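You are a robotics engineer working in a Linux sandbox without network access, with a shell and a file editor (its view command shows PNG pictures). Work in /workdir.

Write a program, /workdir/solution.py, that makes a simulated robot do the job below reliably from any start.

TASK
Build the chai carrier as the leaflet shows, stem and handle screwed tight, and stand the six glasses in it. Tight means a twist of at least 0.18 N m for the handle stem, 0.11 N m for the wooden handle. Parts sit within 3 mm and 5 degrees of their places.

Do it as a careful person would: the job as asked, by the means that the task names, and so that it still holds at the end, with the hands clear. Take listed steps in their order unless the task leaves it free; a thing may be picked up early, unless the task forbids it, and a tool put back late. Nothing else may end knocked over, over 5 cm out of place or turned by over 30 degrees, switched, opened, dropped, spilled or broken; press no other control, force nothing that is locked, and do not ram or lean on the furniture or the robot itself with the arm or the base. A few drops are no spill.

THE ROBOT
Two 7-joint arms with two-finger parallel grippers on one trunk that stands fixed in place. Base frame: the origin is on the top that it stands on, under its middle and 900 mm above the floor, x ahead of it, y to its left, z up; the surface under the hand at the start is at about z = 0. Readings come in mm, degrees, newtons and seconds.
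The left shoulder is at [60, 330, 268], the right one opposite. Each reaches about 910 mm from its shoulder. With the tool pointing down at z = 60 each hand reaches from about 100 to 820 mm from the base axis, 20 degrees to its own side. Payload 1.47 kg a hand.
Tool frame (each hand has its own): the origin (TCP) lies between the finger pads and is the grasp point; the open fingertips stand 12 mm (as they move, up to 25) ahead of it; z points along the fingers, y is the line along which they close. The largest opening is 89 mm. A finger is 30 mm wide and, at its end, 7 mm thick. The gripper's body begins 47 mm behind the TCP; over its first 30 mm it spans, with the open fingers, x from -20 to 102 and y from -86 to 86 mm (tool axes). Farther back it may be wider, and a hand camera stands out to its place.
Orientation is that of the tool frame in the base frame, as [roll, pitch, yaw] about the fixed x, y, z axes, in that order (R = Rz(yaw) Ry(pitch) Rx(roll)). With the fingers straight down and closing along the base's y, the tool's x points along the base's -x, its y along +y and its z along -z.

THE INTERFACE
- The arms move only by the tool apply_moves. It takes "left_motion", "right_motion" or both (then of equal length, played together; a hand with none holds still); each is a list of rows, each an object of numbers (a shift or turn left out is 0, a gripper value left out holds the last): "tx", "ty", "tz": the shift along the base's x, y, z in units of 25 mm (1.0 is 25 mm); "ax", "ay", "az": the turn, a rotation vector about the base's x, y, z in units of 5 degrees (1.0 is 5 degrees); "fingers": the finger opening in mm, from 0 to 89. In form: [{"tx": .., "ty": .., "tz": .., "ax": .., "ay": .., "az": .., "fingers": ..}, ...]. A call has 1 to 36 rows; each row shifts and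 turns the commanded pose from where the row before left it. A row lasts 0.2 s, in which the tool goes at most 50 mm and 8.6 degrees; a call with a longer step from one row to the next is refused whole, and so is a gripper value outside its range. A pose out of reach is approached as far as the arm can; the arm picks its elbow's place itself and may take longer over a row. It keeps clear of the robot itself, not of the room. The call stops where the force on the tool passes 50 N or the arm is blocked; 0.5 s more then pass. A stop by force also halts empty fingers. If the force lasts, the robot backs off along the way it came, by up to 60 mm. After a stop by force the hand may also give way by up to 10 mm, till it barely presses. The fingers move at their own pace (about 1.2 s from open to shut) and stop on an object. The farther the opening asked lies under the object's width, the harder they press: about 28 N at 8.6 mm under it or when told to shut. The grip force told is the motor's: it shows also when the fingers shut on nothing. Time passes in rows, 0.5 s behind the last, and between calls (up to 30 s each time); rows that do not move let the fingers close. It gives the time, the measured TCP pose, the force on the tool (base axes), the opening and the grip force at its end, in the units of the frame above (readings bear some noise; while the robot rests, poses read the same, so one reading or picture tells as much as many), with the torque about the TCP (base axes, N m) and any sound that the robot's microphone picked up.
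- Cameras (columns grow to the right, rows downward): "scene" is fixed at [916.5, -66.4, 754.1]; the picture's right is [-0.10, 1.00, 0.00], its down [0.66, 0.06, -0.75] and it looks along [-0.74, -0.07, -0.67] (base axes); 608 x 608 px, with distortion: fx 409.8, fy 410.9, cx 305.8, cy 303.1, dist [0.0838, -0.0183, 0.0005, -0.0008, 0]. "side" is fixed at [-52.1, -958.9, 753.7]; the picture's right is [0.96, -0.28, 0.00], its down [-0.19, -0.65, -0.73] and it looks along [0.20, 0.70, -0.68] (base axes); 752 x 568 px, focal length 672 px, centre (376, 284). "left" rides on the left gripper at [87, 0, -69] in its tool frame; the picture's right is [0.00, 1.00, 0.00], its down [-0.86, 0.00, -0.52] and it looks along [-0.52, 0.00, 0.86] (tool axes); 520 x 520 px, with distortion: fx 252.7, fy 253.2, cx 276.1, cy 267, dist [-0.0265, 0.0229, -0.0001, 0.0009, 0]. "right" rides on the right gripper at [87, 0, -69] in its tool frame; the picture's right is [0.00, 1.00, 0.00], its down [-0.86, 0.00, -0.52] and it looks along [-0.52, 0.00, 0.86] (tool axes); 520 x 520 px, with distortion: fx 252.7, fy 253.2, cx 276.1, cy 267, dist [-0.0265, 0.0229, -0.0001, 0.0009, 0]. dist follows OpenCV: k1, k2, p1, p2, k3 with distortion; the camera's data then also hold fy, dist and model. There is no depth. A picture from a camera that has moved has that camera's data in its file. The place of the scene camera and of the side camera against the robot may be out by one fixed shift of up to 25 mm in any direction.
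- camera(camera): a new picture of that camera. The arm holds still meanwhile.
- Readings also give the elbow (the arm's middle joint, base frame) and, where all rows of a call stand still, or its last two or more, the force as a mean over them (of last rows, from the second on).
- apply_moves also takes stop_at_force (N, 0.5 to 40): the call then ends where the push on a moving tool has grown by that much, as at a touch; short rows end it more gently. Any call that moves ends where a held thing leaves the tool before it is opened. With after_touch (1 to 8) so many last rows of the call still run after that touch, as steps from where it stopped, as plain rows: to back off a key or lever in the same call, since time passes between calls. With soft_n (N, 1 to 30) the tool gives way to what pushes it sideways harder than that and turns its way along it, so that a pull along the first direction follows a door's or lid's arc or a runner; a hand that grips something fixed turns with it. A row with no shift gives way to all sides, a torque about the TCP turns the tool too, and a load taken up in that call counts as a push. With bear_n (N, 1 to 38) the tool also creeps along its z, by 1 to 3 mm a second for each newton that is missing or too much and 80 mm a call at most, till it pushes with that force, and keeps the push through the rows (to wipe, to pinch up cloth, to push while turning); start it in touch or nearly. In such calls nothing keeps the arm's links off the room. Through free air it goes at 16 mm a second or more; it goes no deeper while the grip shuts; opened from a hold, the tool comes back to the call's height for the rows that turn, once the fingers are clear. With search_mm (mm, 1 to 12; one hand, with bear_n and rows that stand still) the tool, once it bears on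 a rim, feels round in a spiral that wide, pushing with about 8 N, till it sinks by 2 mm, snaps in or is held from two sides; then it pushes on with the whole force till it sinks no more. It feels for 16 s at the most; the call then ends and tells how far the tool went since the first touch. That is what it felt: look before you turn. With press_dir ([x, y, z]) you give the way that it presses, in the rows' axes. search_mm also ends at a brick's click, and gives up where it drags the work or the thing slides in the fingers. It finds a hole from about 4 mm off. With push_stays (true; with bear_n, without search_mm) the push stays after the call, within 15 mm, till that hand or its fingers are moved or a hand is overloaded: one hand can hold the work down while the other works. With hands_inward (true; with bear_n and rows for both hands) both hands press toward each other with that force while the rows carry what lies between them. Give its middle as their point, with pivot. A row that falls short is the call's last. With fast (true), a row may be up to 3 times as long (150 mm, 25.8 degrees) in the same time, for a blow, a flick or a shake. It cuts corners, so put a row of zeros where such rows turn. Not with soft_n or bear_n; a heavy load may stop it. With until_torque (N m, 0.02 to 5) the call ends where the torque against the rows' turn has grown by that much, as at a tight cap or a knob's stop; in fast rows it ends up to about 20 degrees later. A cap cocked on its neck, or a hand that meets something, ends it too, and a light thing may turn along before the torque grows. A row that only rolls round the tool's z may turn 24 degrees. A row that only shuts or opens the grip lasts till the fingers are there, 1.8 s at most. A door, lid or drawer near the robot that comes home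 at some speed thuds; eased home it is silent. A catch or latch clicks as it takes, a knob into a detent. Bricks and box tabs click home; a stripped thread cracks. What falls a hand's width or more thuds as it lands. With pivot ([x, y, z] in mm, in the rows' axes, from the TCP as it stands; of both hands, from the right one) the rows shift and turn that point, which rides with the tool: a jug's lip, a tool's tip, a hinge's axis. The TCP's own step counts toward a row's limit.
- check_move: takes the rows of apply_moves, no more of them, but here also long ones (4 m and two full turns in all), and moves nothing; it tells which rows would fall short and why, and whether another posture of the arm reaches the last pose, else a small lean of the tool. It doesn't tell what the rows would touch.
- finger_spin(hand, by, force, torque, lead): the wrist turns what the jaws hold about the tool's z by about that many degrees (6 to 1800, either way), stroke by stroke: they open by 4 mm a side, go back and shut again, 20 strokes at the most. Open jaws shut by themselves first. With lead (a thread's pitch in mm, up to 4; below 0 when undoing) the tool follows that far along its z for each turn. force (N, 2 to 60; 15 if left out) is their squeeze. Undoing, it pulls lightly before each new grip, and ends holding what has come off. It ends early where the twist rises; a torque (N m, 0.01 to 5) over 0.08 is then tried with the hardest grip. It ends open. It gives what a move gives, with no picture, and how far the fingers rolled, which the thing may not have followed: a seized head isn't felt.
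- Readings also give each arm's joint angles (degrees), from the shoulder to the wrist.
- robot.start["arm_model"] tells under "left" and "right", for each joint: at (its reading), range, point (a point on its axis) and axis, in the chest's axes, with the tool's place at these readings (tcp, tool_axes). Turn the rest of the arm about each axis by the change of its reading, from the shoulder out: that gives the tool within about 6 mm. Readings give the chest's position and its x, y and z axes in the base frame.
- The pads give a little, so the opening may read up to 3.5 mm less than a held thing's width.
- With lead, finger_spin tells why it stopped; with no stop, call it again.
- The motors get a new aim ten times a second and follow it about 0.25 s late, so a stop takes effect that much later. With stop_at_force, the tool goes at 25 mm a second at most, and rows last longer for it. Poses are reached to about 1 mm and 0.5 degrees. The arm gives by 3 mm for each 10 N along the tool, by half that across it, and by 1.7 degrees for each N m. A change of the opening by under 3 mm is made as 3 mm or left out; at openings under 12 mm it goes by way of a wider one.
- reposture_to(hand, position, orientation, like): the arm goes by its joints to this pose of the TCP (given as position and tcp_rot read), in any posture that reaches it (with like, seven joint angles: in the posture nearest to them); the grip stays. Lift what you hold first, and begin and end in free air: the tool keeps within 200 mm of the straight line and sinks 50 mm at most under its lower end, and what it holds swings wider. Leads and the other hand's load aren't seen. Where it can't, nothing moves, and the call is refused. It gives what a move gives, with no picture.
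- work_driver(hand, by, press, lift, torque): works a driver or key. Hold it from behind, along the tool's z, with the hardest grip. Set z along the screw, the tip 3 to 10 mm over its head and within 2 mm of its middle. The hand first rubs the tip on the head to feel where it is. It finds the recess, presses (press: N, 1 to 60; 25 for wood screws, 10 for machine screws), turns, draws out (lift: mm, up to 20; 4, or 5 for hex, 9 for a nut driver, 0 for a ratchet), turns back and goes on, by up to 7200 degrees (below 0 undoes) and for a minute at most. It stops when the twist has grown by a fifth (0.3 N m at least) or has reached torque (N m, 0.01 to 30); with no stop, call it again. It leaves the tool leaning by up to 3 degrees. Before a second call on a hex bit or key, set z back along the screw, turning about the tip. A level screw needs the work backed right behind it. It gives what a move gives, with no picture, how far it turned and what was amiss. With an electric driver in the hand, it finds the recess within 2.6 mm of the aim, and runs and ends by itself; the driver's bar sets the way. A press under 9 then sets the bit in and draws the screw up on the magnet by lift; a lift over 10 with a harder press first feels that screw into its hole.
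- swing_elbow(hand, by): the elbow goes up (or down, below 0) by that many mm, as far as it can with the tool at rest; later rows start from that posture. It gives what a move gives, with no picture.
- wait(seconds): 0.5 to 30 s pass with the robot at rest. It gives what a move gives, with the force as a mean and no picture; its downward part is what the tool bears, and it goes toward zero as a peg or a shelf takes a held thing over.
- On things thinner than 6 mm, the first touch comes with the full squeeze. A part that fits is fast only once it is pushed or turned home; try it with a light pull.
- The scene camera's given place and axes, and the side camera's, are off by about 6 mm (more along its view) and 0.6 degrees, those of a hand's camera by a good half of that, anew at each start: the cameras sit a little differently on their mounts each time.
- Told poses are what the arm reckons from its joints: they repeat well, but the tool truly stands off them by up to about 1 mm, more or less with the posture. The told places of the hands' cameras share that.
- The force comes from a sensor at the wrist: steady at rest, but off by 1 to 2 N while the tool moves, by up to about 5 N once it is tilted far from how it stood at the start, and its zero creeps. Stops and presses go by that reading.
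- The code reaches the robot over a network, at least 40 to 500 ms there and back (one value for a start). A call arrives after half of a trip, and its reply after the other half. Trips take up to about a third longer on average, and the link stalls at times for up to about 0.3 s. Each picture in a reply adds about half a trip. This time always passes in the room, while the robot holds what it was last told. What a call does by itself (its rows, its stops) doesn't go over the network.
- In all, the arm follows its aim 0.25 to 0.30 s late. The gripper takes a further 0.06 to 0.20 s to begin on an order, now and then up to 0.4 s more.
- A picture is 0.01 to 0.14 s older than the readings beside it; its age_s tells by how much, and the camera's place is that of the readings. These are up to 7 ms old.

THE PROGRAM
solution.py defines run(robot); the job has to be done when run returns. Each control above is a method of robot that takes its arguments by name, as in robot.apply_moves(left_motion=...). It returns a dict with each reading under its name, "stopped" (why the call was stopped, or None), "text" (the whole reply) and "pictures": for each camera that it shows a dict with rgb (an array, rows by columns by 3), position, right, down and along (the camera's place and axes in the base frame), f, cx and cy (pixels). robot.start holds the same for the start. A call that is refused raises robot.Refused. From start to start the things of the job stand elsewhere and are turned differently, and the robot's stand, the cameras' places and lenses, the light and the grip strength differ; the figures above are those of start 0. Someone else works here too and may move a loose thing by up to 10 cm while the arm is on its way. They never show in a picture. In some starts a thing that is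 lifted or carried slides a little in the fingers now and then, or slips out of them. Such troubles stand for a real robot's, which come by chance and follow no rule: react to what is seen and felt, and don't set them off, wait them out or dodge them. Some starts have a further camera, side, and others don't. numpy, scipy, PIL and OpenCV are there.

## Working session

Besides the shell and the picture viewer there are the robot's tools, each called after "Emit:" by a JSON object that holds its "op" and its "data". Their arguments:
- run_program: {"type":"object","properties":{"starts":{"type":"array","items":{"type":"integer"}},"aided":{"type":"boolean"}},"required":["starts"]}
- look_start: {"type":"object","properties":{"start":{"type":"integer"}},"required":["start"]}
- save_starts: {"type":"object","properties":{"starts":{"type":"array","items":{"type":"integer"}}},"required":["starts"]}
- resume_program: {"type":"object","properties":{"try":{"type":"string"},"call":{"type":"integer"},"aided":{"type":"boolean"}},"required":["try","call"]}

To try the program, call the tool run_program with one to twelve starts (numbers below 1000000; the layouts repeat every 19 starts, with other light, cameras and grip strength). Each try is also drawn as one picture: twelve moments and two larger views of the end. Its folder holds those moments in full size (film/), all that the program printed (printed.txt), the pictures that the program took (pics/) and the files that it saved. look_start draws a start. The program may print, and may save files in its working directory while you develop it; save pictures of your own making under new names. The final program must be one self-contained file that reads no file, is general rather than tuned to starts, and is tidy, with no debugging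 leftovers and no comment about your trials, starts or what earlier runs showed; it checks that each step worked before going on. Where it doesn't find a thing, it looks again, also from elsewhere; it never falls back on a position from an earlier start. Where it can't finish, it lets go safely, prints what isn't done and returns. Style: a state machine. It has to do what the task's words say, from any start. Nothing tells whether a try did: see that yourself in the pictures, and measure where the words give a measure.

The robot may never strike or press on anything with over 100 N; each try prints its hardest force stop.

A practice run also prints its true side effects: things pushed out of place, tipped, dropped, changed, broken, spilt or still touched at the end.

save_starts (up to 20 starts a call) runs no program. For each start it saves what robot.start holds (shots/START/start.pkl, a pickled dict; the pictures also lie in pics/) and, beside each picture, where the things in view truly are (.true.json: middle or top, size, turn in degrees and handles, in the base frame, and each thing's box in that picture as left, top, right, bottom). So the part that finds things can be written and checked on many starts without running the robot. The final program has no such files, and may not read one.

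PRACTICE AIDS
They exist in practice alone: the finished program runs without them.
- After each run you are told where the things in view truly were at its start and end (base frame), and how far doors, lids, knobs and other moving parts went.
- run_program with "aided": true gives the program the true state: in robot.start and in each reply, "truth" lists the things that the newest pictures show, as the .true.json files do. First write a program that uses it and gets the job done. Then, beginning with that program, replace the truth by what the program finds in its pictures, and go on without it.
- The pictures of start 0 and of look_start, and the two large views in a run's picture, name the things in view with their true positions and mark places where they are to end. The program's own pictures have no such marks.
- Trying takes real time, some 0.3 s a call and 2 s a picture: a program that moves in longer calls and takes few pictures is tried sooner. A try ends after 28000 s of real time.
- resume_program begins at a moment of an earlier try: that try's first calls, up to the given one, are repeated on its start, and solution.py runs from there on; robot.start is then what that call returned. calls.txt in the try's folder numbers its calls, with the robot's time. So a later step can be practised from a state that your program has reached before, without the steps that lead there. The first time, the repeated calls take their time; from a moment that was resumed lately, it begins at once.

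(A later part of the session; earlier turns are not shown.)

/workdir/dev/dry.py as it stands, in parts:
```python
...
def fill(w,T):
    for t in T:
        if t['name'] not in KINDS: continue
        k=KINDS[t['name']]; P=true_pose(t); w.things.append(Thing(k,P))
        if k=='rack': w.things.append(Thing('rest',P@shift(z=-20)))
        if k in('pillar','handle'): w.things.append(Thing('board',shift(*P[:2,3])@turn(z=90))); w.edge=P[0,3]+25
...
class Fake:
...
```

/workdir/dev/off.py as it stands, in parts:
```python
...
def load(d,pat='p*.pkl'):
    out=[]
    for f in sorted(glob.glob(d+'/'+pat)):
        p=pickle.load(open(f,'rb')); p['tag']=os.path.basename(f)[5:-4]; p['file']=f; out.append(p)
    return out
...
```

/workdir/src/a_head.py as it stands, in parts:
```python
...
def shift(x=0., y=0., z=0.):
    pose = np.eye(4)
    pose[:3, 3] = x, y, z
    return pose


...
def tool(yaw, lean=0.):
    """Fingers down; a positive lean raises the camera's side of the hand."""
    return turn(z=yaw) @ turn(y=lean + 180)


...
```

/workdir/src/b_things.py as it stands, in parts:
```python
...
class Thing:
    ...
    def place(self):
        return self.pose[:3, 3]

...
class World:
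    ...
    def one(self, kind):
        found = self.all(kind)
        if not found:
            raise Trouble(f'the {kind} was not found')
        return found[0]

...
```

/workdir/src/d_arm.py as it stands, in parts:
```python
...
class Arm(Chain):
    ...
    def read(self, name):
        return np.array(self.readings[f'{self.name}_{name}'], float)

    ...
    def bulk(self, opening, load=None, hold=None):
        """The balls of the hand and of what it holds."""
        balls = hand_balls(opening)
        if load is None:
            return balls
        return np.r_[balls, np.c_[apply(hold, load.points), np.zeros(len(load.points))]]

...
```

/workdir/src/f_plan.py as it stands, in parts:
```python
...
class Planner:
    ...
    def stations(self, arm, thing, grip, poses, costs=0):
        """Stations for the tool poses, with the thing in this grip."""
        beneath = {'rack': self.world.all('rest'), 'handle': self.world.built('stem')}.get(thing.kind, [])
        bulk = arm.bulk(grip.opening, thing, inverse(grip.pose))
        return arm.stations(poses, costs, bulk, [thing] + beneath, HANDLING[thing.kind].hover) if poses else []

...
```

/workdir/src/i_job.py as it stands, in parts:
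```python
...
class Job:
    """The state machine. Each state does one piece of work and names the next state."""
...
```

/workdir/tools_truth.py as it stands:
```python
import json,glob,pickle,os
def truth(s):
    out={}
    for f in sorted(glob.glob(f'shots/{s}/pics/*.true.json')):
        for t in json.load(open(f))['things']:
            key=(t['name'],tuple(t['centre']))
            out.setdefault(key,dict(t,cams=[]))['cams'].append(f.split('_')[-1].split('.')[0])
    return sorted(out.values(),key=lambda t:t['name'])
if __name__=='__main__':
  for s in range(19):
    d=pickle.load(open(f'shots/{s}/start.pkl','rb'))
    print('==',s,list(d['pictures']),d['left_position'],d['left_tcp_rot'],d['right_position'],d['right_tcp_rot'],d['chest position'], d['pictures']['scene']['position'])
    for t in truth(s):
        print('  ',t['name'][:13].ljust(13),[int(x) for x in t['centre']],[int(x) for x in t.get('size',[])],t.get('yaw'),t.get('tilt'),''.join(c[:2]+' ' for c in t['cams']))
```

```bash
cd /workdir && cat src/h_hands.py src/i_job.py
```

```text
# ---------------------------------------------------------------- handling the things

PITCH = 1.25  # of both threads
ROUND_ABOUT = [shift(*place) for place in 1.2 * np.r_[[(0, 0, 0)], circle(6), 2 * circle(12)]]
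TURNED_ABOUT = [turn(z=angle) for angle in (0, .4, -.4, .8, -.8)] + ROUND_ABOUT[1:7]
# How far above its seat each part meets a hole or a stud, and how it feels its way in there.
ENTRIES = {'pillar': [(10, ROUND_ABOUT)], 'rack': [(22, ROUND_ABOUT), (10, TURNED_ABOUT)],
           'stem': [(16, ROUND_ABOUT)], 'handle': [(12, ROUND_ABOUT)]}


class Hands:
    """Picking, placing, inserting and screwing, each checked by sight or by feel."""

    def __init__(self, world, eyes, planner):
        self.world, self.eyes, self.planner = world, eyes, planner

    def hover(self, arm, stations):
        """Brings the hand over the first of the stations that the arm can go down to."""
        arm.other.park()
        for station in stations[:6]:
            with suppress(Refusal):
                arm.travel(station.posture, station.hover)
                if arm.reaches(station.pose):
                    return station
            arm.barred.append(station.posture)
        raise Trouble(f'the {arm.name} hand cannot get there')

    def approach(self, arm, thing, stations):
        """Looks at a thing from above a station and comes down near it; returns the station's pose as now seen."""
        station = self.hover(arm, stations)
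        on_thing = inverse(thing.pose) @ station.pose
        view = self.eyes.look(arm)
        seen = self.eyes.follow([view], thing)
        if seen is None:
            raise Trouble(f'the {thing.kind} is not where it was')
        self.world.move(thing, seen)
        if self.eyes.newcomers(view, thing.place):
            raise Trouble(f'a glass has been moved next to the {thing.kind}')
        pose = seen @ on_thing
        arm.move(shift(z=station.hover[2, 3] - pose[2, 3]) @ pose, shift(z=42) @ pose)
        return pose

    def grasp(self, thing, plan):
        arm, grip = plan.arm, plan.grip
        arm.move(grip.opening)
        pose = self.approach(arm, thing, plan.picks)
        arm.move(pose, pace=5, stop_at_force=7)
        x, _, z = (inverse(arm.pose) @ pose)[:3, 3]
        arm.move(0 if grip.width < 20 else grip.width - 10)
        if abs(arm.opening - grip.width) > 5:
            raise Trouble(f'the fingers have no proper grip on the {thing.kind}')
        arm.load, arm.grip, arm.hold = thing, grip, shift(x, 0, z) @ inverse(grip.pose)

    def pick(self, thing, plan):
        arm = plan.arm
        self.grasp(thing, plan)
        thing.seat = None
        clear = arm.berth(thing) @ arm.aim
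        arm.move(shift(z=3) @ arm.aim, shift(z=4) @ clear, shift(z=20) @ clear, pace=6)
        arm.move(arm.raised(HANDLING[thing.kind].hover))

    def carry(self, arm, targets, onto=None):
        """Brings the load over the best of the (cost, pose) targets, on the table or on a thing; returns that pose."""
        for _ in range(4):
            frame = onto.pose if onto else np.eye(4)
            stations = self.planner.places(arm, arm.load, arm.grip._replace(pose=inverse(arm.hold)),
                                           [(cost, frame @ pose) for cost, pose in targets])
            target = self.hover(arm, stations).pose @ arm.hold
            if not arm.holds():
                raise Trouble(f'the {arm.load.kind} has left the fingers')
            if arm.load.kind == 'rack':  # it fills the camera's view
                return inverse(frame) @ target
            view = self.eyes.look(arm)
            if onto and not self.eyes.follow_carrier([view]):
                raise Trouble('the carrier is not where it was')
            if not self.eyes.newcomers(view, target[:3, 3]):
                return inverse(frame) @ target
        raise Trouble(f'no place stays free for the {arm.load.kind}')

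    def release(self, arm, pose, seat=None):
        thing = arm.load
        arm.load, thing.seat = None, seat
        self.world.move(thing, pose)
        arm.move(arm.grip.opening, shift(z=24) @ arm.aim, pace=8)
        arm.move(arm.raised(HANDLING[thing.kind].hover))

    def lower(self, arm, pose):
        """Lowers the load till it touches; returns how far the hand then is above its place for the pose."""
        down = pose @ inverse(arm.hold)
        arm.move(shift(z=arm.aim[2, 3] - down[2, 3]) @ down, shift(z=min(48, arm.aim[2, 3] - down[2, 3])) @ down)
        arm.glide(shift(z=8) @ down, pace=5, stop_at_force=3) or arm.glide(shift(z=-6) @ down, pace=2, stop_at_force=3)
        height = (arm.pose - down)[2, 3]
        if not arm.holds():
            raise Trouble(f'the {arm.load.kind} has left the fingers')
        if height > 24:
            raise Trouble(f'the {arm.load.kind} met something on its way down')
        return height

    def set_down(self, arm, pose, seat=None):
        self.lower(arm, pose)
        self.release(arm, pose, seat)

    def gauge(self, arm, pose):
        """Touches the load down beside the pose at which it enters, to learn how far it has slid in the fingers."""
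        if arm.load.kind == 'rack':
            self.eyes.inspect(arm)
        slid = self.lower(arm, shift(*9 * arm.aim[:3, 1]) @ pose)
        if slid < -5:
            raise Trouble(f'the {arm.load.kind} finds nothing beneath it')
        arm.hold = shift(*-slid * arm.aim[2, :3]) @ arm.hold
        arm.move(shift(z=3) @ arm.aim)

    def enter(self, arm, pose, depth, offsets):
        """Pecks round about where the load goes in, so far above its pose; returns that pose as felt, or None."""
        push, torque = arm.push, arm.torque

        def touches():
            return arm.push - push > 3 or norm(arm.torque - torque) > .15

        for offset in offsets:
            entry = shift(z=depth) @ pose @ offset @ inverse(arm.hold)
            arm.move(shift(z=2.5) @ entry, shift(z=-3) @ entry, pace=1.5)
            if not touches():
                return pose @ offset
            arm.move(shift(z=5.5) @ arm.aim)
            if touches():
                break
        return None

    def insert(self, arm, pose):
        """Enters the load stage by stage, and anew if it has slid on the way; returns its pose as felt."""
        stages = ENTRIES[arm.load.kind]
        for _ in range(3):
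            self.gauge(arm, shift(z=stages[0][0]) @ pose)
            felt = pose
            for depth, offsets in stages:
                felt = None if felt is None else self.enter(arm, felt, depth, offsets)
            if felt is not None:
                return felt
            arm.move(shift(z=40) @ arm.aim, pace=8)
        raise Trouble(f'the {arm.load.kind} does not go in')

    def push_home(self, arm, pose, seat=None):
        free = arm.push
        arm.move(shift(z=-.8) @ pose @ inverse(arm.hold), pace=3)
        if arm.push - free > 12:
            raise Trouble(f'the {arm.load.kind} sticks on its way in')
        self.release(arm, pose, seat)

    def put_back(self, arm):
        """Puts the load down where it came from, or else on a free spot."""
        thing = arm.load
        arm.move(arm.raised(max(arm.aim[2, 3], HANDLING[thing.kind].hover)), pace=10)
        targets = [(0, pose) for pose in thing.likenesses(arm.berth(thing) @ thing.pose)]
        if thing.kind not in ('base', 'rack'):
            targets += self.planner.standing_spots(thing, extra=200)
        pose = self.carry(arm, targets)
        if thing.kind == 'pillar' and thing.upright and norm(pose[:3, 3] - thing.place) < 1:
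            self.push_home(arm, self.insert(arm, pose))
        else:
            self.set_down(arm, pose)

    def roll_out(self, thing):
        """Rolls a lying thing a little way into the open, under the closed fingertips."""
        arm, stations, way = self.planner.roll(thing)
        arm.move(0)
        pose = self.approach(arm, thing, stations)
        step = way * (13 - (pose[:3, 3] - thing.middle) @ way)
        arm.glide(shift(z=-8) @ pose, pace=3, stop_at_force=3)
        arm.move(shift(z=-1) @ arm.aim)
        arm.glide(shift(*2 * step) @ arm.aim, pace=4, stop_at_force=12)
        arm.move(arm.raised(180), pace=15)
        thing.pose = shift(*step) @ thing.pose

    def set_aside(self, thing, avoid=()):
        """Moves a thing to a handier spot, or else what is in the way of that."""
        for _ in range(3):
            plan = thing.kind not in ('base', 'rack') and self.planner.relay(thing, avoid)
            if plan:
                self.pick(thing, plan)
                self.set_down(plan.arm, self.carry(plan.arm, plan.targets))
                return
            hindrance = thing.kind not in ('base', 'rack') and self.planner.hindrance(thing, self.planner.relay, avoid)
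            if not hindrance:
                break
            thing, avoid = hindrance[0], [*avoid, *hindrance[1]]
        if thing.upright:
            raise Trouble(f'no grip moves the {thing.kind}')
        self.roll_out(thing)

    def make_room(self, thing, targets, leans):
        """Helps a thing that can't be taken to its targets as matters stand."""
        self.set_aside(*self.planner.hindrance(thing, self.planner.plan, targets, leans) or [thing])

    def slide_base(self, pose):
        """Takes the base by its stud and moves it just above the table."""
        base = self.world.one('base')
        targets = [(0, pose) for pose in base.likenesses(pose)]
        plan = self.planner.plan(base, targets)
        if not plan:
            return self.make_room(base, targets, LEANS)
        arm, move = plan.arm, pose @ inverse(base.pose)
        self.grasp(base, plan)
        try:
            arm.move(shift(z=6) @ arm.aim, pace=3)
            arm.move(move @ arm.aim, pace=10)
            arm.glide(shift(z=-9) @ arm.aim, pace=2, stop_at_force=5)
        finally:
            self.release(arm, pose)

    def screw(self, arm):
        """Turns the part in the fingers down its thread, stroke by stroke, till the twist says that it is tight."""
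        part, base = arm.load, self.world.one('base')
        bar, wanted = part.kind == 'handle', 1.4 * TWISTS[part.kind]
        axis, free, resumed = arm.aim[:2, 3], arm.torque[2], part.turned != 0

        def centred():
            return shift(*axis, arm.aim[2, 3]) @ tool(heading(-arm.aim[:, 0]))

        def roll(angle, twist, **options):
            before = arm.pose
            stopped = arm.glide(*rolled(arm.aim, angle, PITCH), twist=twist, **options)
            angle = (heading(before[:, 0]) - heading(arm.pose[:, 0]) + 30) % 360 - 30
            part.turned += angle
            part.seat = part.seat @ turn(z=-angle)
            part.pose = base.pose @ part.seat
            return stopped

        for _ in range(24):
            stroke = min(arm.roll_room(1) - 30, 180 if bar else 270)
            brisk = part.turned + stroke < 3 * 360 and not resumed
            if stroke > 0 and roll(stroke, 20 if brisk else 8, until_torque=.52 * wanted + .02 * bar):
                for _ in range(10):
                    roll(3, 1)
                    if arm.torque[2] - free > wanted:
                        if part.turned < 2.5 * 360:
                            raise Trouble(f'the {part.kind} jams before it is down')
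                        part.tight = True
                        return
            top = shift(z=32 * bar) @ centred()
            back = rolled(top, -180 if bar else -min(arm.roll_room(-1), 285))
            arm.move(arm.grip.opening, centred(), top, *back, shift(z=-32 * bar) @ back[-1], twist=23)
            free = arm.torque[2]
            arm.move(arm.grip.width - 10)
            if not arm.holds():
                raise Trouble(f'the fingers have lost the {part.kind}')
        raise Trouble(f'the {part.kind} does not get tight')


# ---------------------------------------------------------------- the job

class Job:
    """The state machine. Each state does one piece of work and names the next state."""

    MOST_TROUBLES = 14
    MOST_STEPS = 90

    def __init__(self, robot):
        self.world, readings = World(), dict(robot.start)
        self.arms = right, left = [Arm(robot, name, readings, self.world) for name in ('right', 'left')]
        right.other, left.other = left, right
        self.eyes = Eyes(robot, self.world, self.arms)
        self.planner = Planner(self.world, self.arms)
        self.hands = Hands(self.world, self.eyes, self.planner)
        self.troubles = []

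    def run(self):
        state = self.survey
        for _ in range(self.MOST_STEPS):
            try:
                state = state()
            except Trouble as trouble:
                self.troubles.append(str(trouble))
                state = self.recover
            if state is None:
                return
            if len(self.troubles) > self.MOST_TROUBLES:
                break
        self.give_up()

    # Helpers

    def next_step(self):
        kind = self.world.due()
        if kind in TWISTS and self.world.built(kind):
            return self.screw_tight
        return {'pillar': self.fit_part, 'rack': self.fit_part, 'stem': self.start_thread, 'glass': self.stand_glass,
                'handle': self.start_thread, None: self.verify}[kind]

    def view_from(self, arm, choices):
        """A view from the cheapest of the (cost, pose) choices that the arm reaches, as a list of one or none."""
        costs, poses = zip(*choices)
        stations = arm.stations(poses, np.array(costs), arm.bulk(89), [], 0)
        return [self.eyes.look(arm)] if stations and self.hands.hover(arm, stations) else []

    def sweep(self, arm, x):
        """Views of the arm's side of the table from high up."""
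        return [view for y in ((380, 170, -40) if arm.shoulder[1] > 0 else (-540, -330, -110))
                for view in self.view_from(arm, [(cost, shift(x, y, 380) @ tool(yaw, lean)) for cost, yaw, lean in
                                                 ((0, 0, 15), (5, 20, 15), (5, -20, 15), (10, 180, 22))])]

    def circle_base(self, arm):
        """Three views of the base with the hand turned all round."""
        x, y, _ = self.world.one('base').place
        stations = arm.stations([shift(np.clip(x, 250, 330), y, 240) @ tool(yaw) for yaw in range(0, 360, 15)], 0,
                                arm.bulk(89), [], 0)
        self.hands.hover(arm, sorted(stations, key=lambda station: station.cost + .3 * abs(
            station.posture[6] - 120 * np.sign(arm.shoulder[1]))))
        views, step = [self.eyes.look(arm)], min(arm.roll_room(1) / 2, 120)
        for _ in range(2):
            arm.move(*rolled(arm.aim, step), twist=23)
            views.append(self.eyes.look(arm))
        return views

    def fetch(self, kind, seats, leans=LEANS):
        """Brings a loose part over one of the seats: the arm and that seat, or None if it had to make room first."""
        base = self.world.one('base')
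        parts = sorted(self.world.loose(kind), key=lambda part: (not part.upright, norm(part.place - base.place)))
        if not parts:
            raise Trouble(f'no loose {kind} was found')
        seats = [(0, pose) for seat in seats for pose in parts[0].likenesses(seat)]
        targets = [(0, base.pose @ seat) for _, seat in seats]
        ready = [part for part in parts if part.upright or kind == 'pillar']
        for part in ready:
            plan = self.planner.plan(part, targets, leans)
            if plan:
                if kind == 'rack':
                    self.hands.hover(plan.arm, plan.places)
                    self.confirm([self.eyes.look(plan.arm)])
                self.hands.pick(part, plan)
                return plan.arm, self.hands.carry(plan.arm, seats, base)
        if ready:
            self.hands.make_room(ready[0], targets, leans)
        else:
            self.hands.set_aside(parts[0])
        return None

    def confirm(self, views, *parts):
        """Checks that the carrier is in its place, and the parts in their seats."""
        if not self.eyes.follow_carrier(views):
            raise Trouble('the carrier is not where it was')
        for part in parts:
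            if not self.eyes.shows(views, part):
                part.seat = None
                raise Trouble(f'the {part.kind} does not show in its seat')

    # States

    def survey(self):
        """Looks the table over with both hands, again from elsewhere if something is missing."""
        views = []
        for x in 330, 230:
            for arm in self.arms[::-1]:
                views += self.sweep(arm, x)
                self.eyes.find_carrier(views)
                if arm not in self.eyes.calibrated and self.world.all('base'):
                    views += self.circle_base(arm)
                    self.eyes.calibrate(arm, views)
            if len(self.eyes.calibrated) == 2 and self.eyes.find_parts(views):
                break
        return self.next_step() if self.world.built('pillar') else self.clear_site

    def clear_site(self):
        """Sees to it that all seats on the base are in reach, and stands the stem up while there is room for that."""
        pose, in_way = self.planner.site()
        lying_stems = [stem for stem in self.world.loose('stem') if not stem.upright]
        if in_way:
            self.hands.set_aside(in_way[0], [Thing('base', pose)])
        elif not np.allclose(pose, self.world.one('base').pose, atol=.01):
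            self.hands.slide_base(pose)
        elif lying_stems:
            self.hands.set_aside(lying_stems[0])
        else:
            return self.next_step()
        return self.clear_site

    def fit_part(self):
        """Sets a pillar in its hole, or the rack on the pillars."""
        kind = self.world.due()
        brought = self.fetch(kind, self.world.open_seats(kind))
        if brought:
            arm, seat = brought
            part = arm.load
            self.hands.push_home(arm, self.hands.insert(arm, self.world.one('base').pose @ seat), seat)
            self.confirm([self.eyes.look(arm)], part)
        return self.next_step()

    def start_thread(self):
        """Sets the stem or the handle on its stud, so that the handle will end along the carrier."""
        kind = self.world.due()
        brought = self.fetch(kind, [seat @ turn(z=-8) for seat in self.world.open_seats(kind)], leans=(0,))
        if brought:
            arm, seat = brought
            pose = self.hands.insert(arm, self.world.one('base').pose @ seat)
            arm.glide(pose @ inverse(arm.hold), pace=1, stop_at_force=4)
            arm.move(shift(z=-1.5) @ arm.aim)
            arm.load.seat = seat
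            self.world.move(arm.load, pose)
            if norm((arm.hold @ arm.grip.pose)[:3, 3]) > 4:
                self.hands.release(arm, shift(z=5) @ pose, seat)
        return self.next_step()

    def screw_tight(self):
        part = self.world.one(self.world.due())
        arm = next((arm for arm in self.arms if arm.load is part), None)
        if arm is None:
            plan = self.planner.plan(part, [(0, pose) for pose in part.likenesses(part.pose)], leans=(0,))
            if not plan:
                raise Trouble(f'no grip turns the {part.kind}')
            self.hands.grasp(part, plan)
            arm = plan.arm
        try:
            self.hands.screw(arm)
        finally:
            self.hands.release(arm, part.pose, part.seat)
        return self.next_step()

    def stand_glass(self):
        seats = self.world.open_seats('glass')
        middle = [seat for seat in seats if seat[0, 3] == 0]
        brought = self.fetch('glass', middle or seats)
        if brought:
            arm, seat = brought
            glass = arm.load
            self.hands.set_down(arm, self.world.one('base').pose @ seat, seat)
            self.confirm([self.eyes.look(arm)], glass)
        return self.next_step()

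    def verify(self):
        """Looks the finished carrier over and takes the hands away."""
        self.confirm([view for arm in self.arms for view in self.sweep(arm, 330)], *self.world.built('glass'))
        for arm in self.arms:
            arm.park()
        print('The chai carrier is built and the six glasses stand in it.')

    def recover(self):
        """Frees and raises the hands after a trouble."""
        for arm in self.arms:
            if arm.load and arm.holds() and arm.load.seat is None:
                self.hands.put_back(arm)
            arm.load = None
            if arm.aim[2, 3] < 200:
                arm.move(min(arm.opening + 10, 89), shift(z=24) @ arm.aim, pace=8)
                arm.move(arm.raised(240))
        return self.survey

    def give_up(self):
        """Lets go of what the hands hold, on whatever is below, and tells what is left."""
        for arm in self.arms:
            try:
                if arm.load:
                    arm.glide(arm.raised(10), pace=5, stop_at_force=4)
                    arm.glide(arm.grip.opening)
                    arm.load = None
                arm.glide(arm.raised(max(arm.aim[2, 3], 250)), pace=15)
            except Trouble as trouble:
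                self.troubles.append(str(trouble))
        left = [f'{kind} ({len(self.world.open_seats(kind))})' for kind in SEATS if self.world.open_seats(kind)]
        left += [f'tightening the {kind}' for kind in TWISTS if not any(part.tight for part in self.world.built(kind))]
        print('Not done:', ', '.join(left) or 'parking the arms')
        print('Last troubles:', '; '.join(self.troubles[-3:]))


def run(robot):
    Job(robot).run()
```

```bash
cd /workdir && cat dev/x_log.py dev/x_drop.py dev/off.py dev/tr.sh dev/show.py dev/dry.py dev/tip.py
```

```text
# ---- development logging (never in the final file)
import pickle, time, traceback
np.set_printoptions(precision=1,suppress=True,linewidth=200)
KINDS={'carrier base':'base','glass rack':'rack','brass pillar':'pillar','chai glass':'glass','handle stem':'stem','wooden handle':'handle'}
LOG=open('log.txt','w',buffering=1); J=[None]; N=[0]; TRUTH=[[]]; SEEN={}; T0=time.time()
def log(*a): print('%6.1f'%J[0].arms[0].readings['clock'],*a,file=LOG)
def desc(x):
    if isinstance(x,Thing): return f'{x.kind}{x.middle.round(0)}'
    if isinstance(x,Arm): return x.name
    if isinstance(x,Plan): return f'plan({x.cost:.0f},{x.arm.name},g{x.grip.cost:.0f})'
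    if isinstance(x,np.ndarray) and x.shape==(4,4): return f'{x[:3,3]}'
    if isinstance(x,(str,int,float,bool,np.floating,np.bool_)) or x is None: return str(round(x,1) if isinstance(x,float) else x)
    return ''
def trace(cls,name,after=None,before=True):
    f=getattr(cls,name)
    def g(s,*a,**k):
        if before: log(name,*[desc(x) for x in a])
        try: r=f(s,*a,**k)
        except Trouble as t:
            if not getattr(t,'told',0): t.told=1; log('TROUBLE in',name,':',t)
            raise
        if after: after(s,r,*a)
        return r
    setattr(cls,name,g)
for n in 'survey clear_site fit_part start_thread screw_tight stand_glass verify recover give_up'.split(): trace(Job,n)
for n in 'put_back set_aside slide_base roll_out'.split(): trace(Hands,n)
def true_of(kind,c):
    ts=[t for t in TRUTH[0] if KINDS[t['name']]==kind]
    return min(ts,key=lambda t:norm(t['centre']-c)) if ts else None
def cmp(thing,pose=None):
    th=Thing(thing.kind,thing.pose if pose is None else pose); t=true_of(th.kind,th.middle)
    return '' if not t else f"true-est {t['centre']-th.middle} yaw {t['yaw']} est {heading(th.pose[:,0]):.1f} tilt {t['tilt']}"
trace(Hands,'grasp',lambda s,r,thing,plan: log('  grasped w',plan.arm.opening,'hold',plan.arm.hold[:3,3],'F',plan.arm.read('wrist_force'),'q',plan.arm.posture))
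trace(Hands,'insert',lambda s,r,arm,pose,*a: log('  inserted off',(r-pose)[:2,3],'F',arm.read('wrist_force'),'T',arm.readings[arm.name+'_torque']),False)
trace(Hands,'lower',lambda s,r,arm,pose: log('  lowered %.1f'%r,'SLID' if abs(r)>2.5 else '',(arm.pose@arm.hold-pose)[:2,3],'F',arm.read('wrist_force')),False)
trace(Eyes,'follow',lambda s,r,views,thing,*a: log('  follow',desc(thing),'LOST' if r is None else ('moved %s '%(r-thing.pose)[:2,3]+cmp(thing,r)),'score %.2f seen %.2f'%LAST[0][1:]),False)
trace(Eyes,'shows',lambda s,r,views,thing: (r or len(views)==1 or thing.seat is not None) and log('  shows',desc(thing),r,'score %.2f'%LAST[0].score,(LAST[0].pose-thing.pose)[:3,3],cmp(thing)),False)
def _insp(s,r,a):
    th=Thing(a.load.kind,a.pose@a.hold); t=true_of(th.kind,th.middle)
    d=None if not t else (t['centre']-th.middle)@a.pose[:3,:3]
    log('  inspect',a.hold[:3,3],'w',a.opening,'true-est(tool)',d,'tilt',t and t['tilt'],'est tilt %.1f'%np.degrees(np.arccos(min(1,th.pose[2,2]))),'MISSED' if t and norm(d)>3.5 else '')
trace(Eyes,'inspect',_insp,False)
trace(Hands,'enter',lambda s,r,arm,pose,*a: (r is None or norm((r-pose)[:2,3])>.1 or abs(r-pose).max()>.001) and log('  PECKS',None if r is None else (r-pose)[:2,3]),False)
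trace(Eyes,'newcomers',lambda s,r,*a: r and log('  NEWCOMER',desc(s.world.things[-1]),cmp(s.world.things[-1])),False)
trace(Eyes,'find_parts',lambda s,r,*a: log('  parts',r,*[desc(t)+'*'*(t.seat is not None)+'_'*(not t.upright) for t in s.world.things if t.kind in COUNTS]),False)
LAST=[Sighting(np.eye(4),0,0)]; _fit=fit
def fit(*a,**k): LAST[0]=_fit(*a,**k); return LAST[0]
def _look(s,arm):
    r=s.robot.camera(camera=arm.name); d=dict(r['pictures'][arm.name]); TRUTH[0]=[t for t in r.get('truth') or [] if t['name'] in KINDS]
    tag=[f.name for f in traceback.extract_stack() if f.name in('run','roll_out','sweep','circle_base','grasp','carry','inspect','fetch','fit_part','stand_glass')][-1]; tag={'fit_part':'confirm','stand_glass':'confirm'}.get(tag,tag)
    d.update(truth=r.get('truth'),tool=arm.pose,w=arm.opening,arm=arm.name,load=arm.load and arm.load.kind,hold=arm.hold,mount=arm.mount,
             world=[(t.kind,t.pose,t.seat) for t in s.world.things],clock=arm.readings['clock'])
    pickle.dump(d,open(f'p{N[0]:03d}_{tag}.pkl','wb'))
    if tag not in('sweep','circle_base'): log('  picture',N[0],tag)
    N[0]+=1; return View(r['pictures'][arm.name],arm)
Eyes.look=_look
_call=Arm.call; CALLS=open('moves.txt','w',buffering=1)
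def _c(s,control,**k):
    try: r=_call(s,control,**k)
    except Refusal as t: log('  REFUSED',t,s.name,s.posture,'->',np.array(k.get('like',[])),'other',s.other.posture); raise
    R=s.readings; snd=[l for l in R['text'].split('\n') if 'sound' in l or 'heard' in l]
    print('%6.1f'%R['clock'],control,s.name,len(k.get(s.name+'_motion',[])),{x:k[x] for x in k if x in('stop_at_force','until_torque')},s.pose[:3,3],'w',s.opening,'F',s.read('wrist_force'),'T',R[s.name+'_torque'],'q',s.posture,(r or '')[:70],snd or '',file=CALLS)
    if snd or r and not(set(k)&{'stop_at_force','until_torque'}) or r and 'left the' in r: log('  EVENT',control,r,snd,s.pose[:3,3])
    return r
Arm.call=_c
_screw=Hands.screw
def _s(s,arm):
    p=arm.load; y=heading(p.seat[:,0])
    try: _screw(s,arm)
    finally: log('  screwed',p.kind,'turned %.0f'%p.turned,'yaw %.0f -> %.0f'%(y,heading(p.seat[:,0])),'T',arm.readings[arm.name+'_torque'],'z',arm.pose[2,3])
Hands.screw=_s
def run(robot):
    j=J[0]=Job(robot)
    try: j.run()
    finally: log('END troubles',len(j.troubles),'real %.0f cpu %.0f'%(time.time()-T0,time.process_time())); print('troubles',len(j.troubles))
Job.MOST_TROUBLES=4
_next=Job.next_step
def _n(s):
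    if s.arms[0].readings['clock']>1500: s.troubles+=['dev time limit']*9
    return _next(s)
Job.next_step=_n
# ---- fault injection: lets things fall early in their lift
_pick=Hands.pick; DROPS={}
def _p(s,thing,plan):
    a=plan.arm
    if not DROPS:
        rng=DROPS['rng']=np.random.default_rng(int(abs(a.robot.start['left_position'][0]*977+a.robot.start['left_position'][1]*131+a.robot.start['right_position'][0]*53)))
        DROPS.update(glass=sorted(rng.choice(6,2,replace=False)),handle=[0]*(rng.random()<.6),stem=[0]*(rng.random()<.4),rack=[0]*(rng.random()<.3),pillar=[],n={})
    rng=DROPS['rng']; k=thing.kind; n=DROPS['n'].get(k,0)
    if thing.upright: DROPS['n'][k]=n+1
    if not thing.upright or n not in DROPS[k]: return _pick(s,thing,plan)
    s.grasp(thing,plan); thing.seat=None; clear=a.berth(thing)@a.aim; h=rng.uniform(35,70)
    a.move(shift(z=3)@a.aim,shift(z=4)@clear,shift(z=20)@clear,pace=6); a.move(shift(z=h-20)@a.aim)
    v=turn(z=rng.uniform(0,360))[:3,0]*{'glass':20,'handle':12,'stem':8,'rack':4,'pillar':6}[k]; p=a.aim[:3,3]; before=a.aim
    a.glide(shift(*p)@turn(*v)@shift(*-p)@a.aim); log('DROP',desc(thing),'h %.0f'%h); a.load=None; a.glide(a.grip.opening); a.glide(shift(z=60)@before)
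    raise Trouble('injected drop')
Hands.pick=_p
Job.MOST_TROUBLES=8
def _n(s):
    if s.arms[0].readings['clock']>2400: s.troubles+=['dev time limit']*19
    return _next(s)
Job.next_step=_n
_fp=Eyes.find_parts
def _f(s,views):
    r=_fp(s,views); T={}
    for f in range(N[0]-len(views),N[0]):
        try:
            for t in pickle.load(open(f'p{f:03d}_sweep.pkl','rb'))['truth'] or []:
                if t['name'] in KINDS: T[t['name'],tuple(t['centre'])]=t
        except OSError: pass
    for t in T.values():
        k=KINDS[t['name']]; m=[x for x in s.world.all(k)]; d=min([norm(x.middle-t['centre']) for x in m]+[999])
        if d>4.5 or 4<t['tilt']<83 or t['tilt']>93 or k in('handle','rack') and t['tilt']>3: log('  ODD',k,t['centre'],'yaw',t['yaw'],'tilt',t['tilt'],'miss %.0f'%d,'pic',N[0]-1)
    return r
Eyes.find_parts=_f
# offline harness: loads the source parts and makes views from saved pictures
import glob,pickle,time,sys,os
exec(''.join(open(f).read() for f in sorted(glob.glob('/workdir/src/*.py'))))
np.set_printoptions(precision=1,suppress=True,linewidth=190)
KINDS={'carrier base':'base','glass rack':'rack','brass pillar':'pillar','chai glass':'glass','handle stem':'stem','wooden handle':'handle'}
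HALF={'base':39,'rack':3,'pillar':30,'glass':42.5,'handle':16,'stem':45}
def true_pose(t):
    k=KINDS[t['name']]; c=np.array(t['centre'],float)
    if t['tilt']>60 and k in('stem','pillar','glass'): return lying(k,c,t['yaw'])
    return shift(*c)@turn(z=t['yaw'])@shift(z=-HALF[k])
class FakeArm:
    def __init__(s,n): s.name=n; s.mount=np.eye(4); s.load=None
def mkview(p,arms):
    a=arms[p['arm']]; a.pose=p['tool']; a.opening=p['w']; a.load=p['load'] and Thing(p['load'],np.eye(4)); a.hold=p['hold']
    v=View(p,a); v.p=p; v.truth=[Thing(KINDS[t['name']],true_pose(t)) for t in p['truth'] or [] if t['name'] in KINDS]; return v
def load(d,pat='p*.pkl'):
    out=[]
    for f in sorted(glob.glob(d+'/'+pat)):
        p=pickle.load(open(f,'rb')); p['tag']=os.path.basename(f)[5:-4]; p['file']=f; out.append(p)
    return out
def draw(v,things,img=None,s=2,held=False,col=(255,0,255)):
    im=cv2.resize(v.p['rgb'] if img is None else np.dstack([(img*255).astype(np.uint8)]*3),None,fx=s,fy=s,interpolation=cv2.INTER_CUBIC)
    for t in things:
        for q in v.edges(t,0,held)[1]:
            x,y=np.round((q+.5)*s-.5).astype(int); im[y:y+1+(s>2),x:x+1+(s>2)]=col
    return im
def save(ims,n=3,f='/tmp/m.png'):
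    ims=list(ims)
    while len(ims)%n: ims.append(np.zeros_like(ims[0]))
    cv2.imwrite(f,np.vstack([np.hstack(ims[i:i+n]) for i in range(0,len(ims),n)])[:,:,::-1])
class Stub: pass
def rebuild(f,start=None):
    """World, arms and planner as they were at a logged picture."""
    p=pickle.load(open(glob.glob('/workdir/runs/'+f+'*.pkl')[0],'rb')); w=World()
    for k,pose,seat in p['world']:
        t=Thing(k,pose); t.seat=seat; t.tight=True; w.things.append(t)
    w.edge=max(t.place[0] for t in w.all('board'))+25
    return (w,)+stubs(w)+(p,)
def stubs(w,s=0):
    r=Stub(); r.start=pickle.load(open(f'/workdir/shots/{s}/start.pkl','rb')); rd=dict(r.start)
    arms=[Arm(r,n,rd,w) for n in('right','left')]; arms[0].other,arms[1].other=arms[1],arms[0]
    for a in arms: rd[a.name+'_joint angles']=a.PARK
    return arms,Planner(w,arms)
#!/bin/bash
# tr.sh RUN: the events of each start
for d in $(ls -d /workdir/runs/$1_* | sort -V); do echo "== $(basename $d)"; grep "TROUBLE\|NEWCOMER\|EVENT\|END\|ORACLE\|SLID\|PECKS\|MISSED\|screwed\|set_aside\|roll_out\|DROP\|ODD\|slide_base\|put_back\|parts False" $d/log.txt | cut -c1-${2:-150}; echo "   refusals: $(grep -c REFUSED $d/log.txt)"; done
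exec(open('/workdir/dev/off.py').read())
ims=[]
for f in sys.argv[1:]:
    p=pickle.load(open(glob.glob('/workdir/runs/'+f+'*.pkl')[0],'rb')); ims.append(p['rgb'])
save(ims,3)
# kinematic dry run of the whole job: no pictures, no forces.  dry.py SEED...   (seed<19: true layout; else scattered)
exec(open('/workdir/dev/off.py').read()); sys.path.insert(0,'/workdir'); os.chdir('/workdir')
from tools_truth import truth
np.set_printoptions(precision=0); import warnings; warnings.simplefilter('ignore')
V=int(os.environ.get('V',0)); FAULT=os.environ.get('F','')
def fill(w,T):
    for t in T:
        if t['name'] not in KINDS: continue
        k=KINDS[t['name']]; P=true_pose(t); w.things.append(Thing(k,P))
        if k=='rack': w.things.append(Thing('rest',P@shift(z=-20)))
        if k in('pillar','handle'): w.things.append(Thing('board',shift(*P[:2,3])@turn(z=90))); w.edge=P[0,3]+25
def gap(t,others):
    p=apply(t.pose,np.concatenate([rims(q,96) for q in t.pieces])); p=np.r_[p,p*(1,1,0)+(0,0,8),p*(1,1,0)+(0,0,22)]
    return min(o.distance(p).min() for o in others if o is not t)
def scatter(w,t,rng,trunk,pose,g):
    for _ in range(3000):
        t.pose=pose(); m=t.middle
        if gap(t,w.things+trunk)>g and m[0]>15 and norm(m[:2])>120: return True
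class Fake:
    class Refused(Exception): pass
    def __init__(s,n):
        s.start=pickle.load(open(f'/workdir/shots/{n%19}/start.pkl','rb')); s.t=0; s.width={'left':0,'right':0}
    def arm(s,n): return next(a for a in s.job.arms if a.name==n)
    def reply(s,a,q,w=None,stopped=None):
        P=a.poses(q[None])[0]; n=a.name
        return {n+'_position':P[:3,3],n+'_tcp_rot':Rotation.from_matrix(P[:3,:3]).as_euler('xyz',degrees=True),n+'_joint angles':q,n+'_gripper_width':a.opening if w is None else w,'stopped':stopped}
    def reposture_to(s,hand,position,orientation,like):
        a=s.arm(hand); P=shift(*position); P[:3,:3]=Rotation.from_euler('xyz',orientation,degrees=True).as_matrix()
        q,ok=a.solve(P[None],np.array([like])); s.t+=1+abs(q[0]-a.posture).max()/40
        if not ok[0]: raise s.Refused('ik')
        return s.reply(a,q[0])
    def follow(s,k):
        n='left' if 'left_motion' in k else 'right'; a=s.arm(n); q=a.posture[None]; P=a.aim.copy(); w=a.opening
        for r in k[n+'_motion']:
            if 'fingers' in r: w=max(r['fingers'],s.width[n]); s.t+=.8; continue
            P[:3,3]+=[25*r[x] for x in('tx','ty','tz')]; P[:3,:3]=turn(*[5*r[x] for x in('ax','ay','az')])[:3,:3]@P[:3,:3]; s.t+=.2
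            q2,ok=a.solve(P[None],q,6)
            if abs(q2-q).max()>40 or norm(a.poses(q2)[0][:3,3]-P[:3,3])>2 or a.clearance(q2,a.bulk(w),[])[0,2]<-14: return a,q[0],w,False
            q=q2
        return a,q[0],w,True
    def apply_moves(s,**k): a,q,w,ok=s.follow(k); s.t+=1; return s.reply(a,q,w)
    def check_move(s,**k): return {'text':'' if s.follow(k)[3] else 'fall short'}
def d(t): return f"{t.kind}{t.middle[:2]}{'' if t.upright else '_'}"
def play(seed):
    r=Fake(seed); j=r.job=Job(r); w=j.world; fill(w,truth(seed%19)); rng=np.random.default_rng(seed); ev=[]; trunk=j.arms[0].trunk
    def say(*a):
        ev.append(' '.join(map(str,a)))
        if V: print('  ',ev[-1])
    if seed>=19:
        movable=w.loose('glass','stem'); w.things=[t for t in w.things if t not in movable]; b=w.one('base'); B=b.pose.copy()
        def bp():
            P=shift(rng.uniform(190,310),B[1,3]+rng.uniform(-30,60))@turn(z=rng.choice([0,90,90])+rng.normal()*12)
            return P if apply(P,b.points)[:,0].max()<w.edge-30 else shift(-999)
        if not scatter(w,b,rng,trunk,bp,6): b.pose=B
        for t in movable: t.pose=shift(2000); w.things.append(t)
        for t in w.loose('glass','stem'):
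            xy=lambda:(rng.uniform(20,w.edge-25),rng.uniform(-330,330))
            scatter(w,t,rng,trunk,(lambda:shift(*xy())) if t.kind=='glass' else (lambda:lying('stem',xy(),rng.uniform(0,360))),30)
    E=j.eyes; E.look=lambda a:setattr(r,'t',r.t+1); E.follow=lambda v,t,*a,**k:t.pose; E.follow_carrier=E.shows=lambda *a,**k:True; E.newcomers=E.inspect=lambda *a,**k:False
    def survey():
        r.t+=50
        for a in j.arms: a.park()
        return j.next_step() if w.built('pillar') else j.clear_site
    j.survey=survey; H=j.hands; faults=[FAULT] if FAULT else []
    g0=H.grasp; H.gauge=lambda a,pose:H.lower(a,shift(z=6)@shift(*9*a.aim[:3,1])@pose)
    def grasp(t,plan):
        r.width[plan.arm.name]=min(plan.grip.width,plan.grip.opening); g0(t,plan)
        if plan.cost>130 or V: say('grasp',d(t),plan.arm.name,'cost %.0f'%plan.cost,'grip %.0f'%plan.grip.cost,plan.arm.posture if V else '')
    H.grasp=grasp; p0=H.pick
    def pick(t,plan):
        p0(t,plan)
        if t.kind in faults and rng.random()<(.3 if t.kind in('glass','pillar') else 1):
            faults.remove(t.kind); c=t.place[:2].copy() if rng.random()<.7 else w.one('base').place[:2]; plan.arm.load=None; r.width[plan.arm.name]=0
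            def xy():
                p=c+rng.normal(size=2)*60; return min(p[0],w.edge+20),p[1]
            scatter(w,t,rng,trunk,lambda:lying(t.kind,xy(),rng.uniform(0,360)),2); say('DROP',d(t)); raise Trouble('dropped')
    H.pick=pick
    r0=H.roll_out
    def roll_out(t): r0(t); say('roll',d(t))
    H.roll_out=roll_out
    def screw(a):
        say('screw room',a.load.kind,a.name,a.roll_room(1),a.roll_room(-1)) if a.roll_room(1)+a.roll_room(-1)<270 or V else 0
        a.load.tight=True; r.t+=70
    H.screw=screw; s0=H.release
    def release(a,pose,seat=None):
        t=a.load; s0(a,pose,seat)
        if seat is None or V: say('put',d(t))
    H.release=release
    import io,contextlib; o=io.StringIO(); t0=time.time(); j.MOST_TROUBLES=4; j.MOST_STEPS=40
    with contextlib.redirect_stdout(o): pass
    P=print; out=[]
    globals()['print']=lambda *a,**k:(P(*a,**k) if a and a[0]=='  ' else out.append(' '.join(map(str,a))))
    try: j.run()
    finally: globals()['print']=P
    ok=w.due() is None
    print(seed,'OK ' if ok else 'FAIL','sim %.0f cpu %.0f'%(r.t,time.time()-t0),'; '.join(ev[:14]) if not V else '',j.troubles or '','' if ok else out[0],flush=True); return j
if __name__=='__main__':
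    for a in sys.argv[1:]:
        for s in (range(*map(int,a.split(':'))) if ':' in a else [int(a)]): play(s)
# tipped glasses next to the finished carrier: can the planner get them?
__name__='x'
exec(open('/workdir/dev/dry.py').read())
def scene(n):
    r=Fake(n); j=r.job=Job(r); w=j.world; fill(w,truth(n)); pose,_=j.planner.site(); b=w.one('base'); b.pose=pose
    origins=[g.place.copy() for g in w.loose('glass')]
    w.things=[t for t in w.things if t.kind not in('glass','pillar','rack','stem')]
    for k in('pillar','rack','stem','glass'):
        for p in list(SEATS[k])[:5]:
            t=Thing(k,pose@shift(*p)); t.seat=shift(*p); t.tight=True; w.things.append(t)
    for a in j.arms: a.readings[a.name+'_joint angles']=a.PARK
    return j,w,origins
def tipped(w,trunk,o,rng):
    g=Thing('glass',np.eye(4))
    def ok(P):
        g.pose=P; return gap(g,w.things+trunk)>1 and apply(P,g.points)[:,0].max()<w.edge+42
    for _ in range(50):
        a=rng.uniform(0,360); P=lying('glass',o+rng.uniform(55,75)*turn(z=a)[:3,0],a)
        if ok(P): break
    else: return None
    apex=P[:3,3]-189*P[:3,2]; apex[2]=0; total=rng.normal()*14
    for s in np.linspace(0,total,15):
        Q=shift(*apex)@turn(z=s)@shift(*-apex)@P
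        if not ok(Q): break
        last=Q
    g.pose=last; return g
res=[]
for n in range(*map(int,sys.argv[1].split(':'))):
    j,w,origins=scene(n); rng=np.random.default_rng(n); out=[]
    for o in list(origins)*int(os.environ.get('N',2)):
        g=tipped(w,j.arms[0].trunk,o,rng)
        if g is None: continue
        w.things.append(g); m=g.middle[:2].round(); hd=heading(g.pose[:,2]); r='many'
        for k in range(5):
            if any(j.planner.picks(a,g,gr) for gr in grips(g,()) for a in j.arms): r=k; break
            try: arm,st,way=j.planner.roll(g)
            except Trouble: r='X'; break
            g.pose=shift(*way*min(22,13-(st[0].pose[:3,3]-g.middle)@way))@g.pose
        w.things.remove(g); res.append(r)
        if r!=0: out.append(f'{r}{m}h{hd:.0f}')
    print(n,w.one('base').place[:2],' '.join(out),flush=True)
print({k:res.count(k) for k in set(res)})
```

```bash
cd /workdir && cat > dev/c1.py <<'EOF'
__name__='x'
exec(open('/workdir/dev/dry.py').read())
for n in range(19):
    r=Fake(n); j=r.job=Job(r); w=j.world; fill(w,truth(n)); b=w.one('base'); w.things=[b]; w.edge=400; out=[]
    for a in j.arms: a.readings[a.name+'_joint angles']=a.PARK
    for arm in j.arms:
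        x,y,_=b.place; side=np.sign(arm.shoulder[1])
        for step in (0,50,100,150):
            st=arm.stations([shift(np.clip(x,250,330),y+side*step,240)@tool(yaw) for yaw in range(0,360,15)],0,arm.bulk(89),[],0)
            out.append('%s%d:%d/%s'%(arm.name[0],step,len(st),'%.0f'%st[0].cost if st else '-'))
    print(n,b.place[:2],' '.join(out))
EOF
export OMP_NUM_THREADS=1 OPENBLAS_NUM_THREADS=1; python dev/c1.py; python - <<'EOF'
import pickle,numpy as np
for s in (0,1,17):
    try:
        d=pickle.load(open(f'/workdir/shots/{s}/start.pkl','rb')); print(s,d['chest position'],d['arm_model']['left']['point'][0],d['arm_model']['left']['range'])
    except Exception as e: print(e)
EOF
```

```text
0 [ 274. -200.] r0:24/5 r50:24/5 r100:24/4 r150:24/4 l0:21/7 l50:24/6 l100:23/6 l150:23/5
1 [206. -33.] r0:24/5 r50:24/5 r100:24/5 r150:24/5 l0:24/6 l50:24/5 l100:24/5 l150:24/5
2 [ 224. -250.] r0:24/5 r50:24/4 r100:24/4 r150:24/4 l0:1/106 l50:10/11 l100:22/6 l150:22/6
3 [274.   0.] r0:24/5 r50:24/5 r100:24/5 r150:24/5 l0:24/5 l50:24/5 l100:24/5 l150:24/5
4 [200. -84.] r0:24/5 r50:24/5 r100:24/5 r150:24/5 l0:23/6 l50:24/6 l100:24/5 l150:24/5
5 [220. -56.] r0:24/5 r50:24/5 r100:24/5 r150:24/5 l0:23/6 l50:24/5 l100:24/5 l150:24/5
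6 [ 264. -110.] r0:24/5 r50:24/5 r100:24/5 r150:24/4 l0:23/6 l50:23/6 l100:24/5 l150:24/5
7 [ 304. -204.] r0:24/5 r50:24/4 r100:24/4 r150:24/4 l0:24/6 l50:24/6 l100:23/6 l150:23/6
8 [ 262. -197.] r0:24/5 r50:24/5 r100:24/4 r150:24/4 l0:17/7 l50:24/6 l100:23/6 l150:23/6
9 [ 258. -251.] r0:24/5 r50:24/4 r100:24/4 r150:24/4 l0:3/55 l50:13/8 l100:23/6 l150:23/6
10 [ 245. -251.] r0:24/5 r50:24/4 r100:24/4 r150:24/4 l0:1/108 l50:10/12 l100:22/6 l150:22/6
11 [ 262. -207.] r0:24/5 r50:24/5 r100:24/4 r150:24/4 l0:13/7 l50:23/6 l100:23/6 l150:23/6
12 [ 274. -200.] r0:24/5 r50:24/5 r100:24/4 r150:24/4 l0:21/7 l50:24/6 l100:23/6 l150:23/5
13 [198. -91.] r0:24/5 r50:24/5 r100:24/5 r150:24/5 l0:23/6 l50:24/6 l100:24/5 l150:24/5
14 [276. -99.] r0:24/5 r50:24/5 r100:24/5 r150:24/5 l0:23/6 l50:23/5 l100:24/5 l150:24/5
15 [ 255. -114.] r0:24/5 r50:24/5 r100:24/5 r150:24/4 l0:23/6 l50:23/6 l100:24/5 l150:24/5
16 [ 274. -100.] r0:24/5 r50:24/5 r100:24/5 r150:24/5 l0:23/6 l50:23/5 l100:24/5 l150:24/5
17 [ 254. -256.] r0:24/5 r50:24/4 r100:24/4 r150:24/4 l0:1/108 l50:13/10 l100:21/6 l150:22/6
18 [ 255. -117.] r0:24/5 r50:24/5 r100:24/5 r150:24/4 l0:23/6 l50:23/6 l100:24/5 l150:24/5
0 [-0.1, -0.1, 267.9] [60.0, 330.0, 0.0] [[-175.0, 175.0], [-116.0, 118.0], [-175.0, 175.0], [-3.0, 181.0], [-175.0, 175.0], [-95.0, 178.0], [-175.0, 175.0]]
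1 [0.2, 0.0, 267.9] [60.0, 330.0, 0.0] [[-175.0, 175.0], [-116.0, 118.0], [-175.0, 175.0], [-3.0, 181.0], [-175.0, 175.0], [-95.0, 178.0], [-175.0, 175.0]]
17 [-0.0, -0.2, 267.9] [60.0, 330.0, 0.0] [[-175.0, 175.0], [-116.0, 118.0], [-175.0, 175.0], [-3.0, 181.0], [-175.0, 175.0], [-95.0, 178.0], [-175.0, 175.0]]
```

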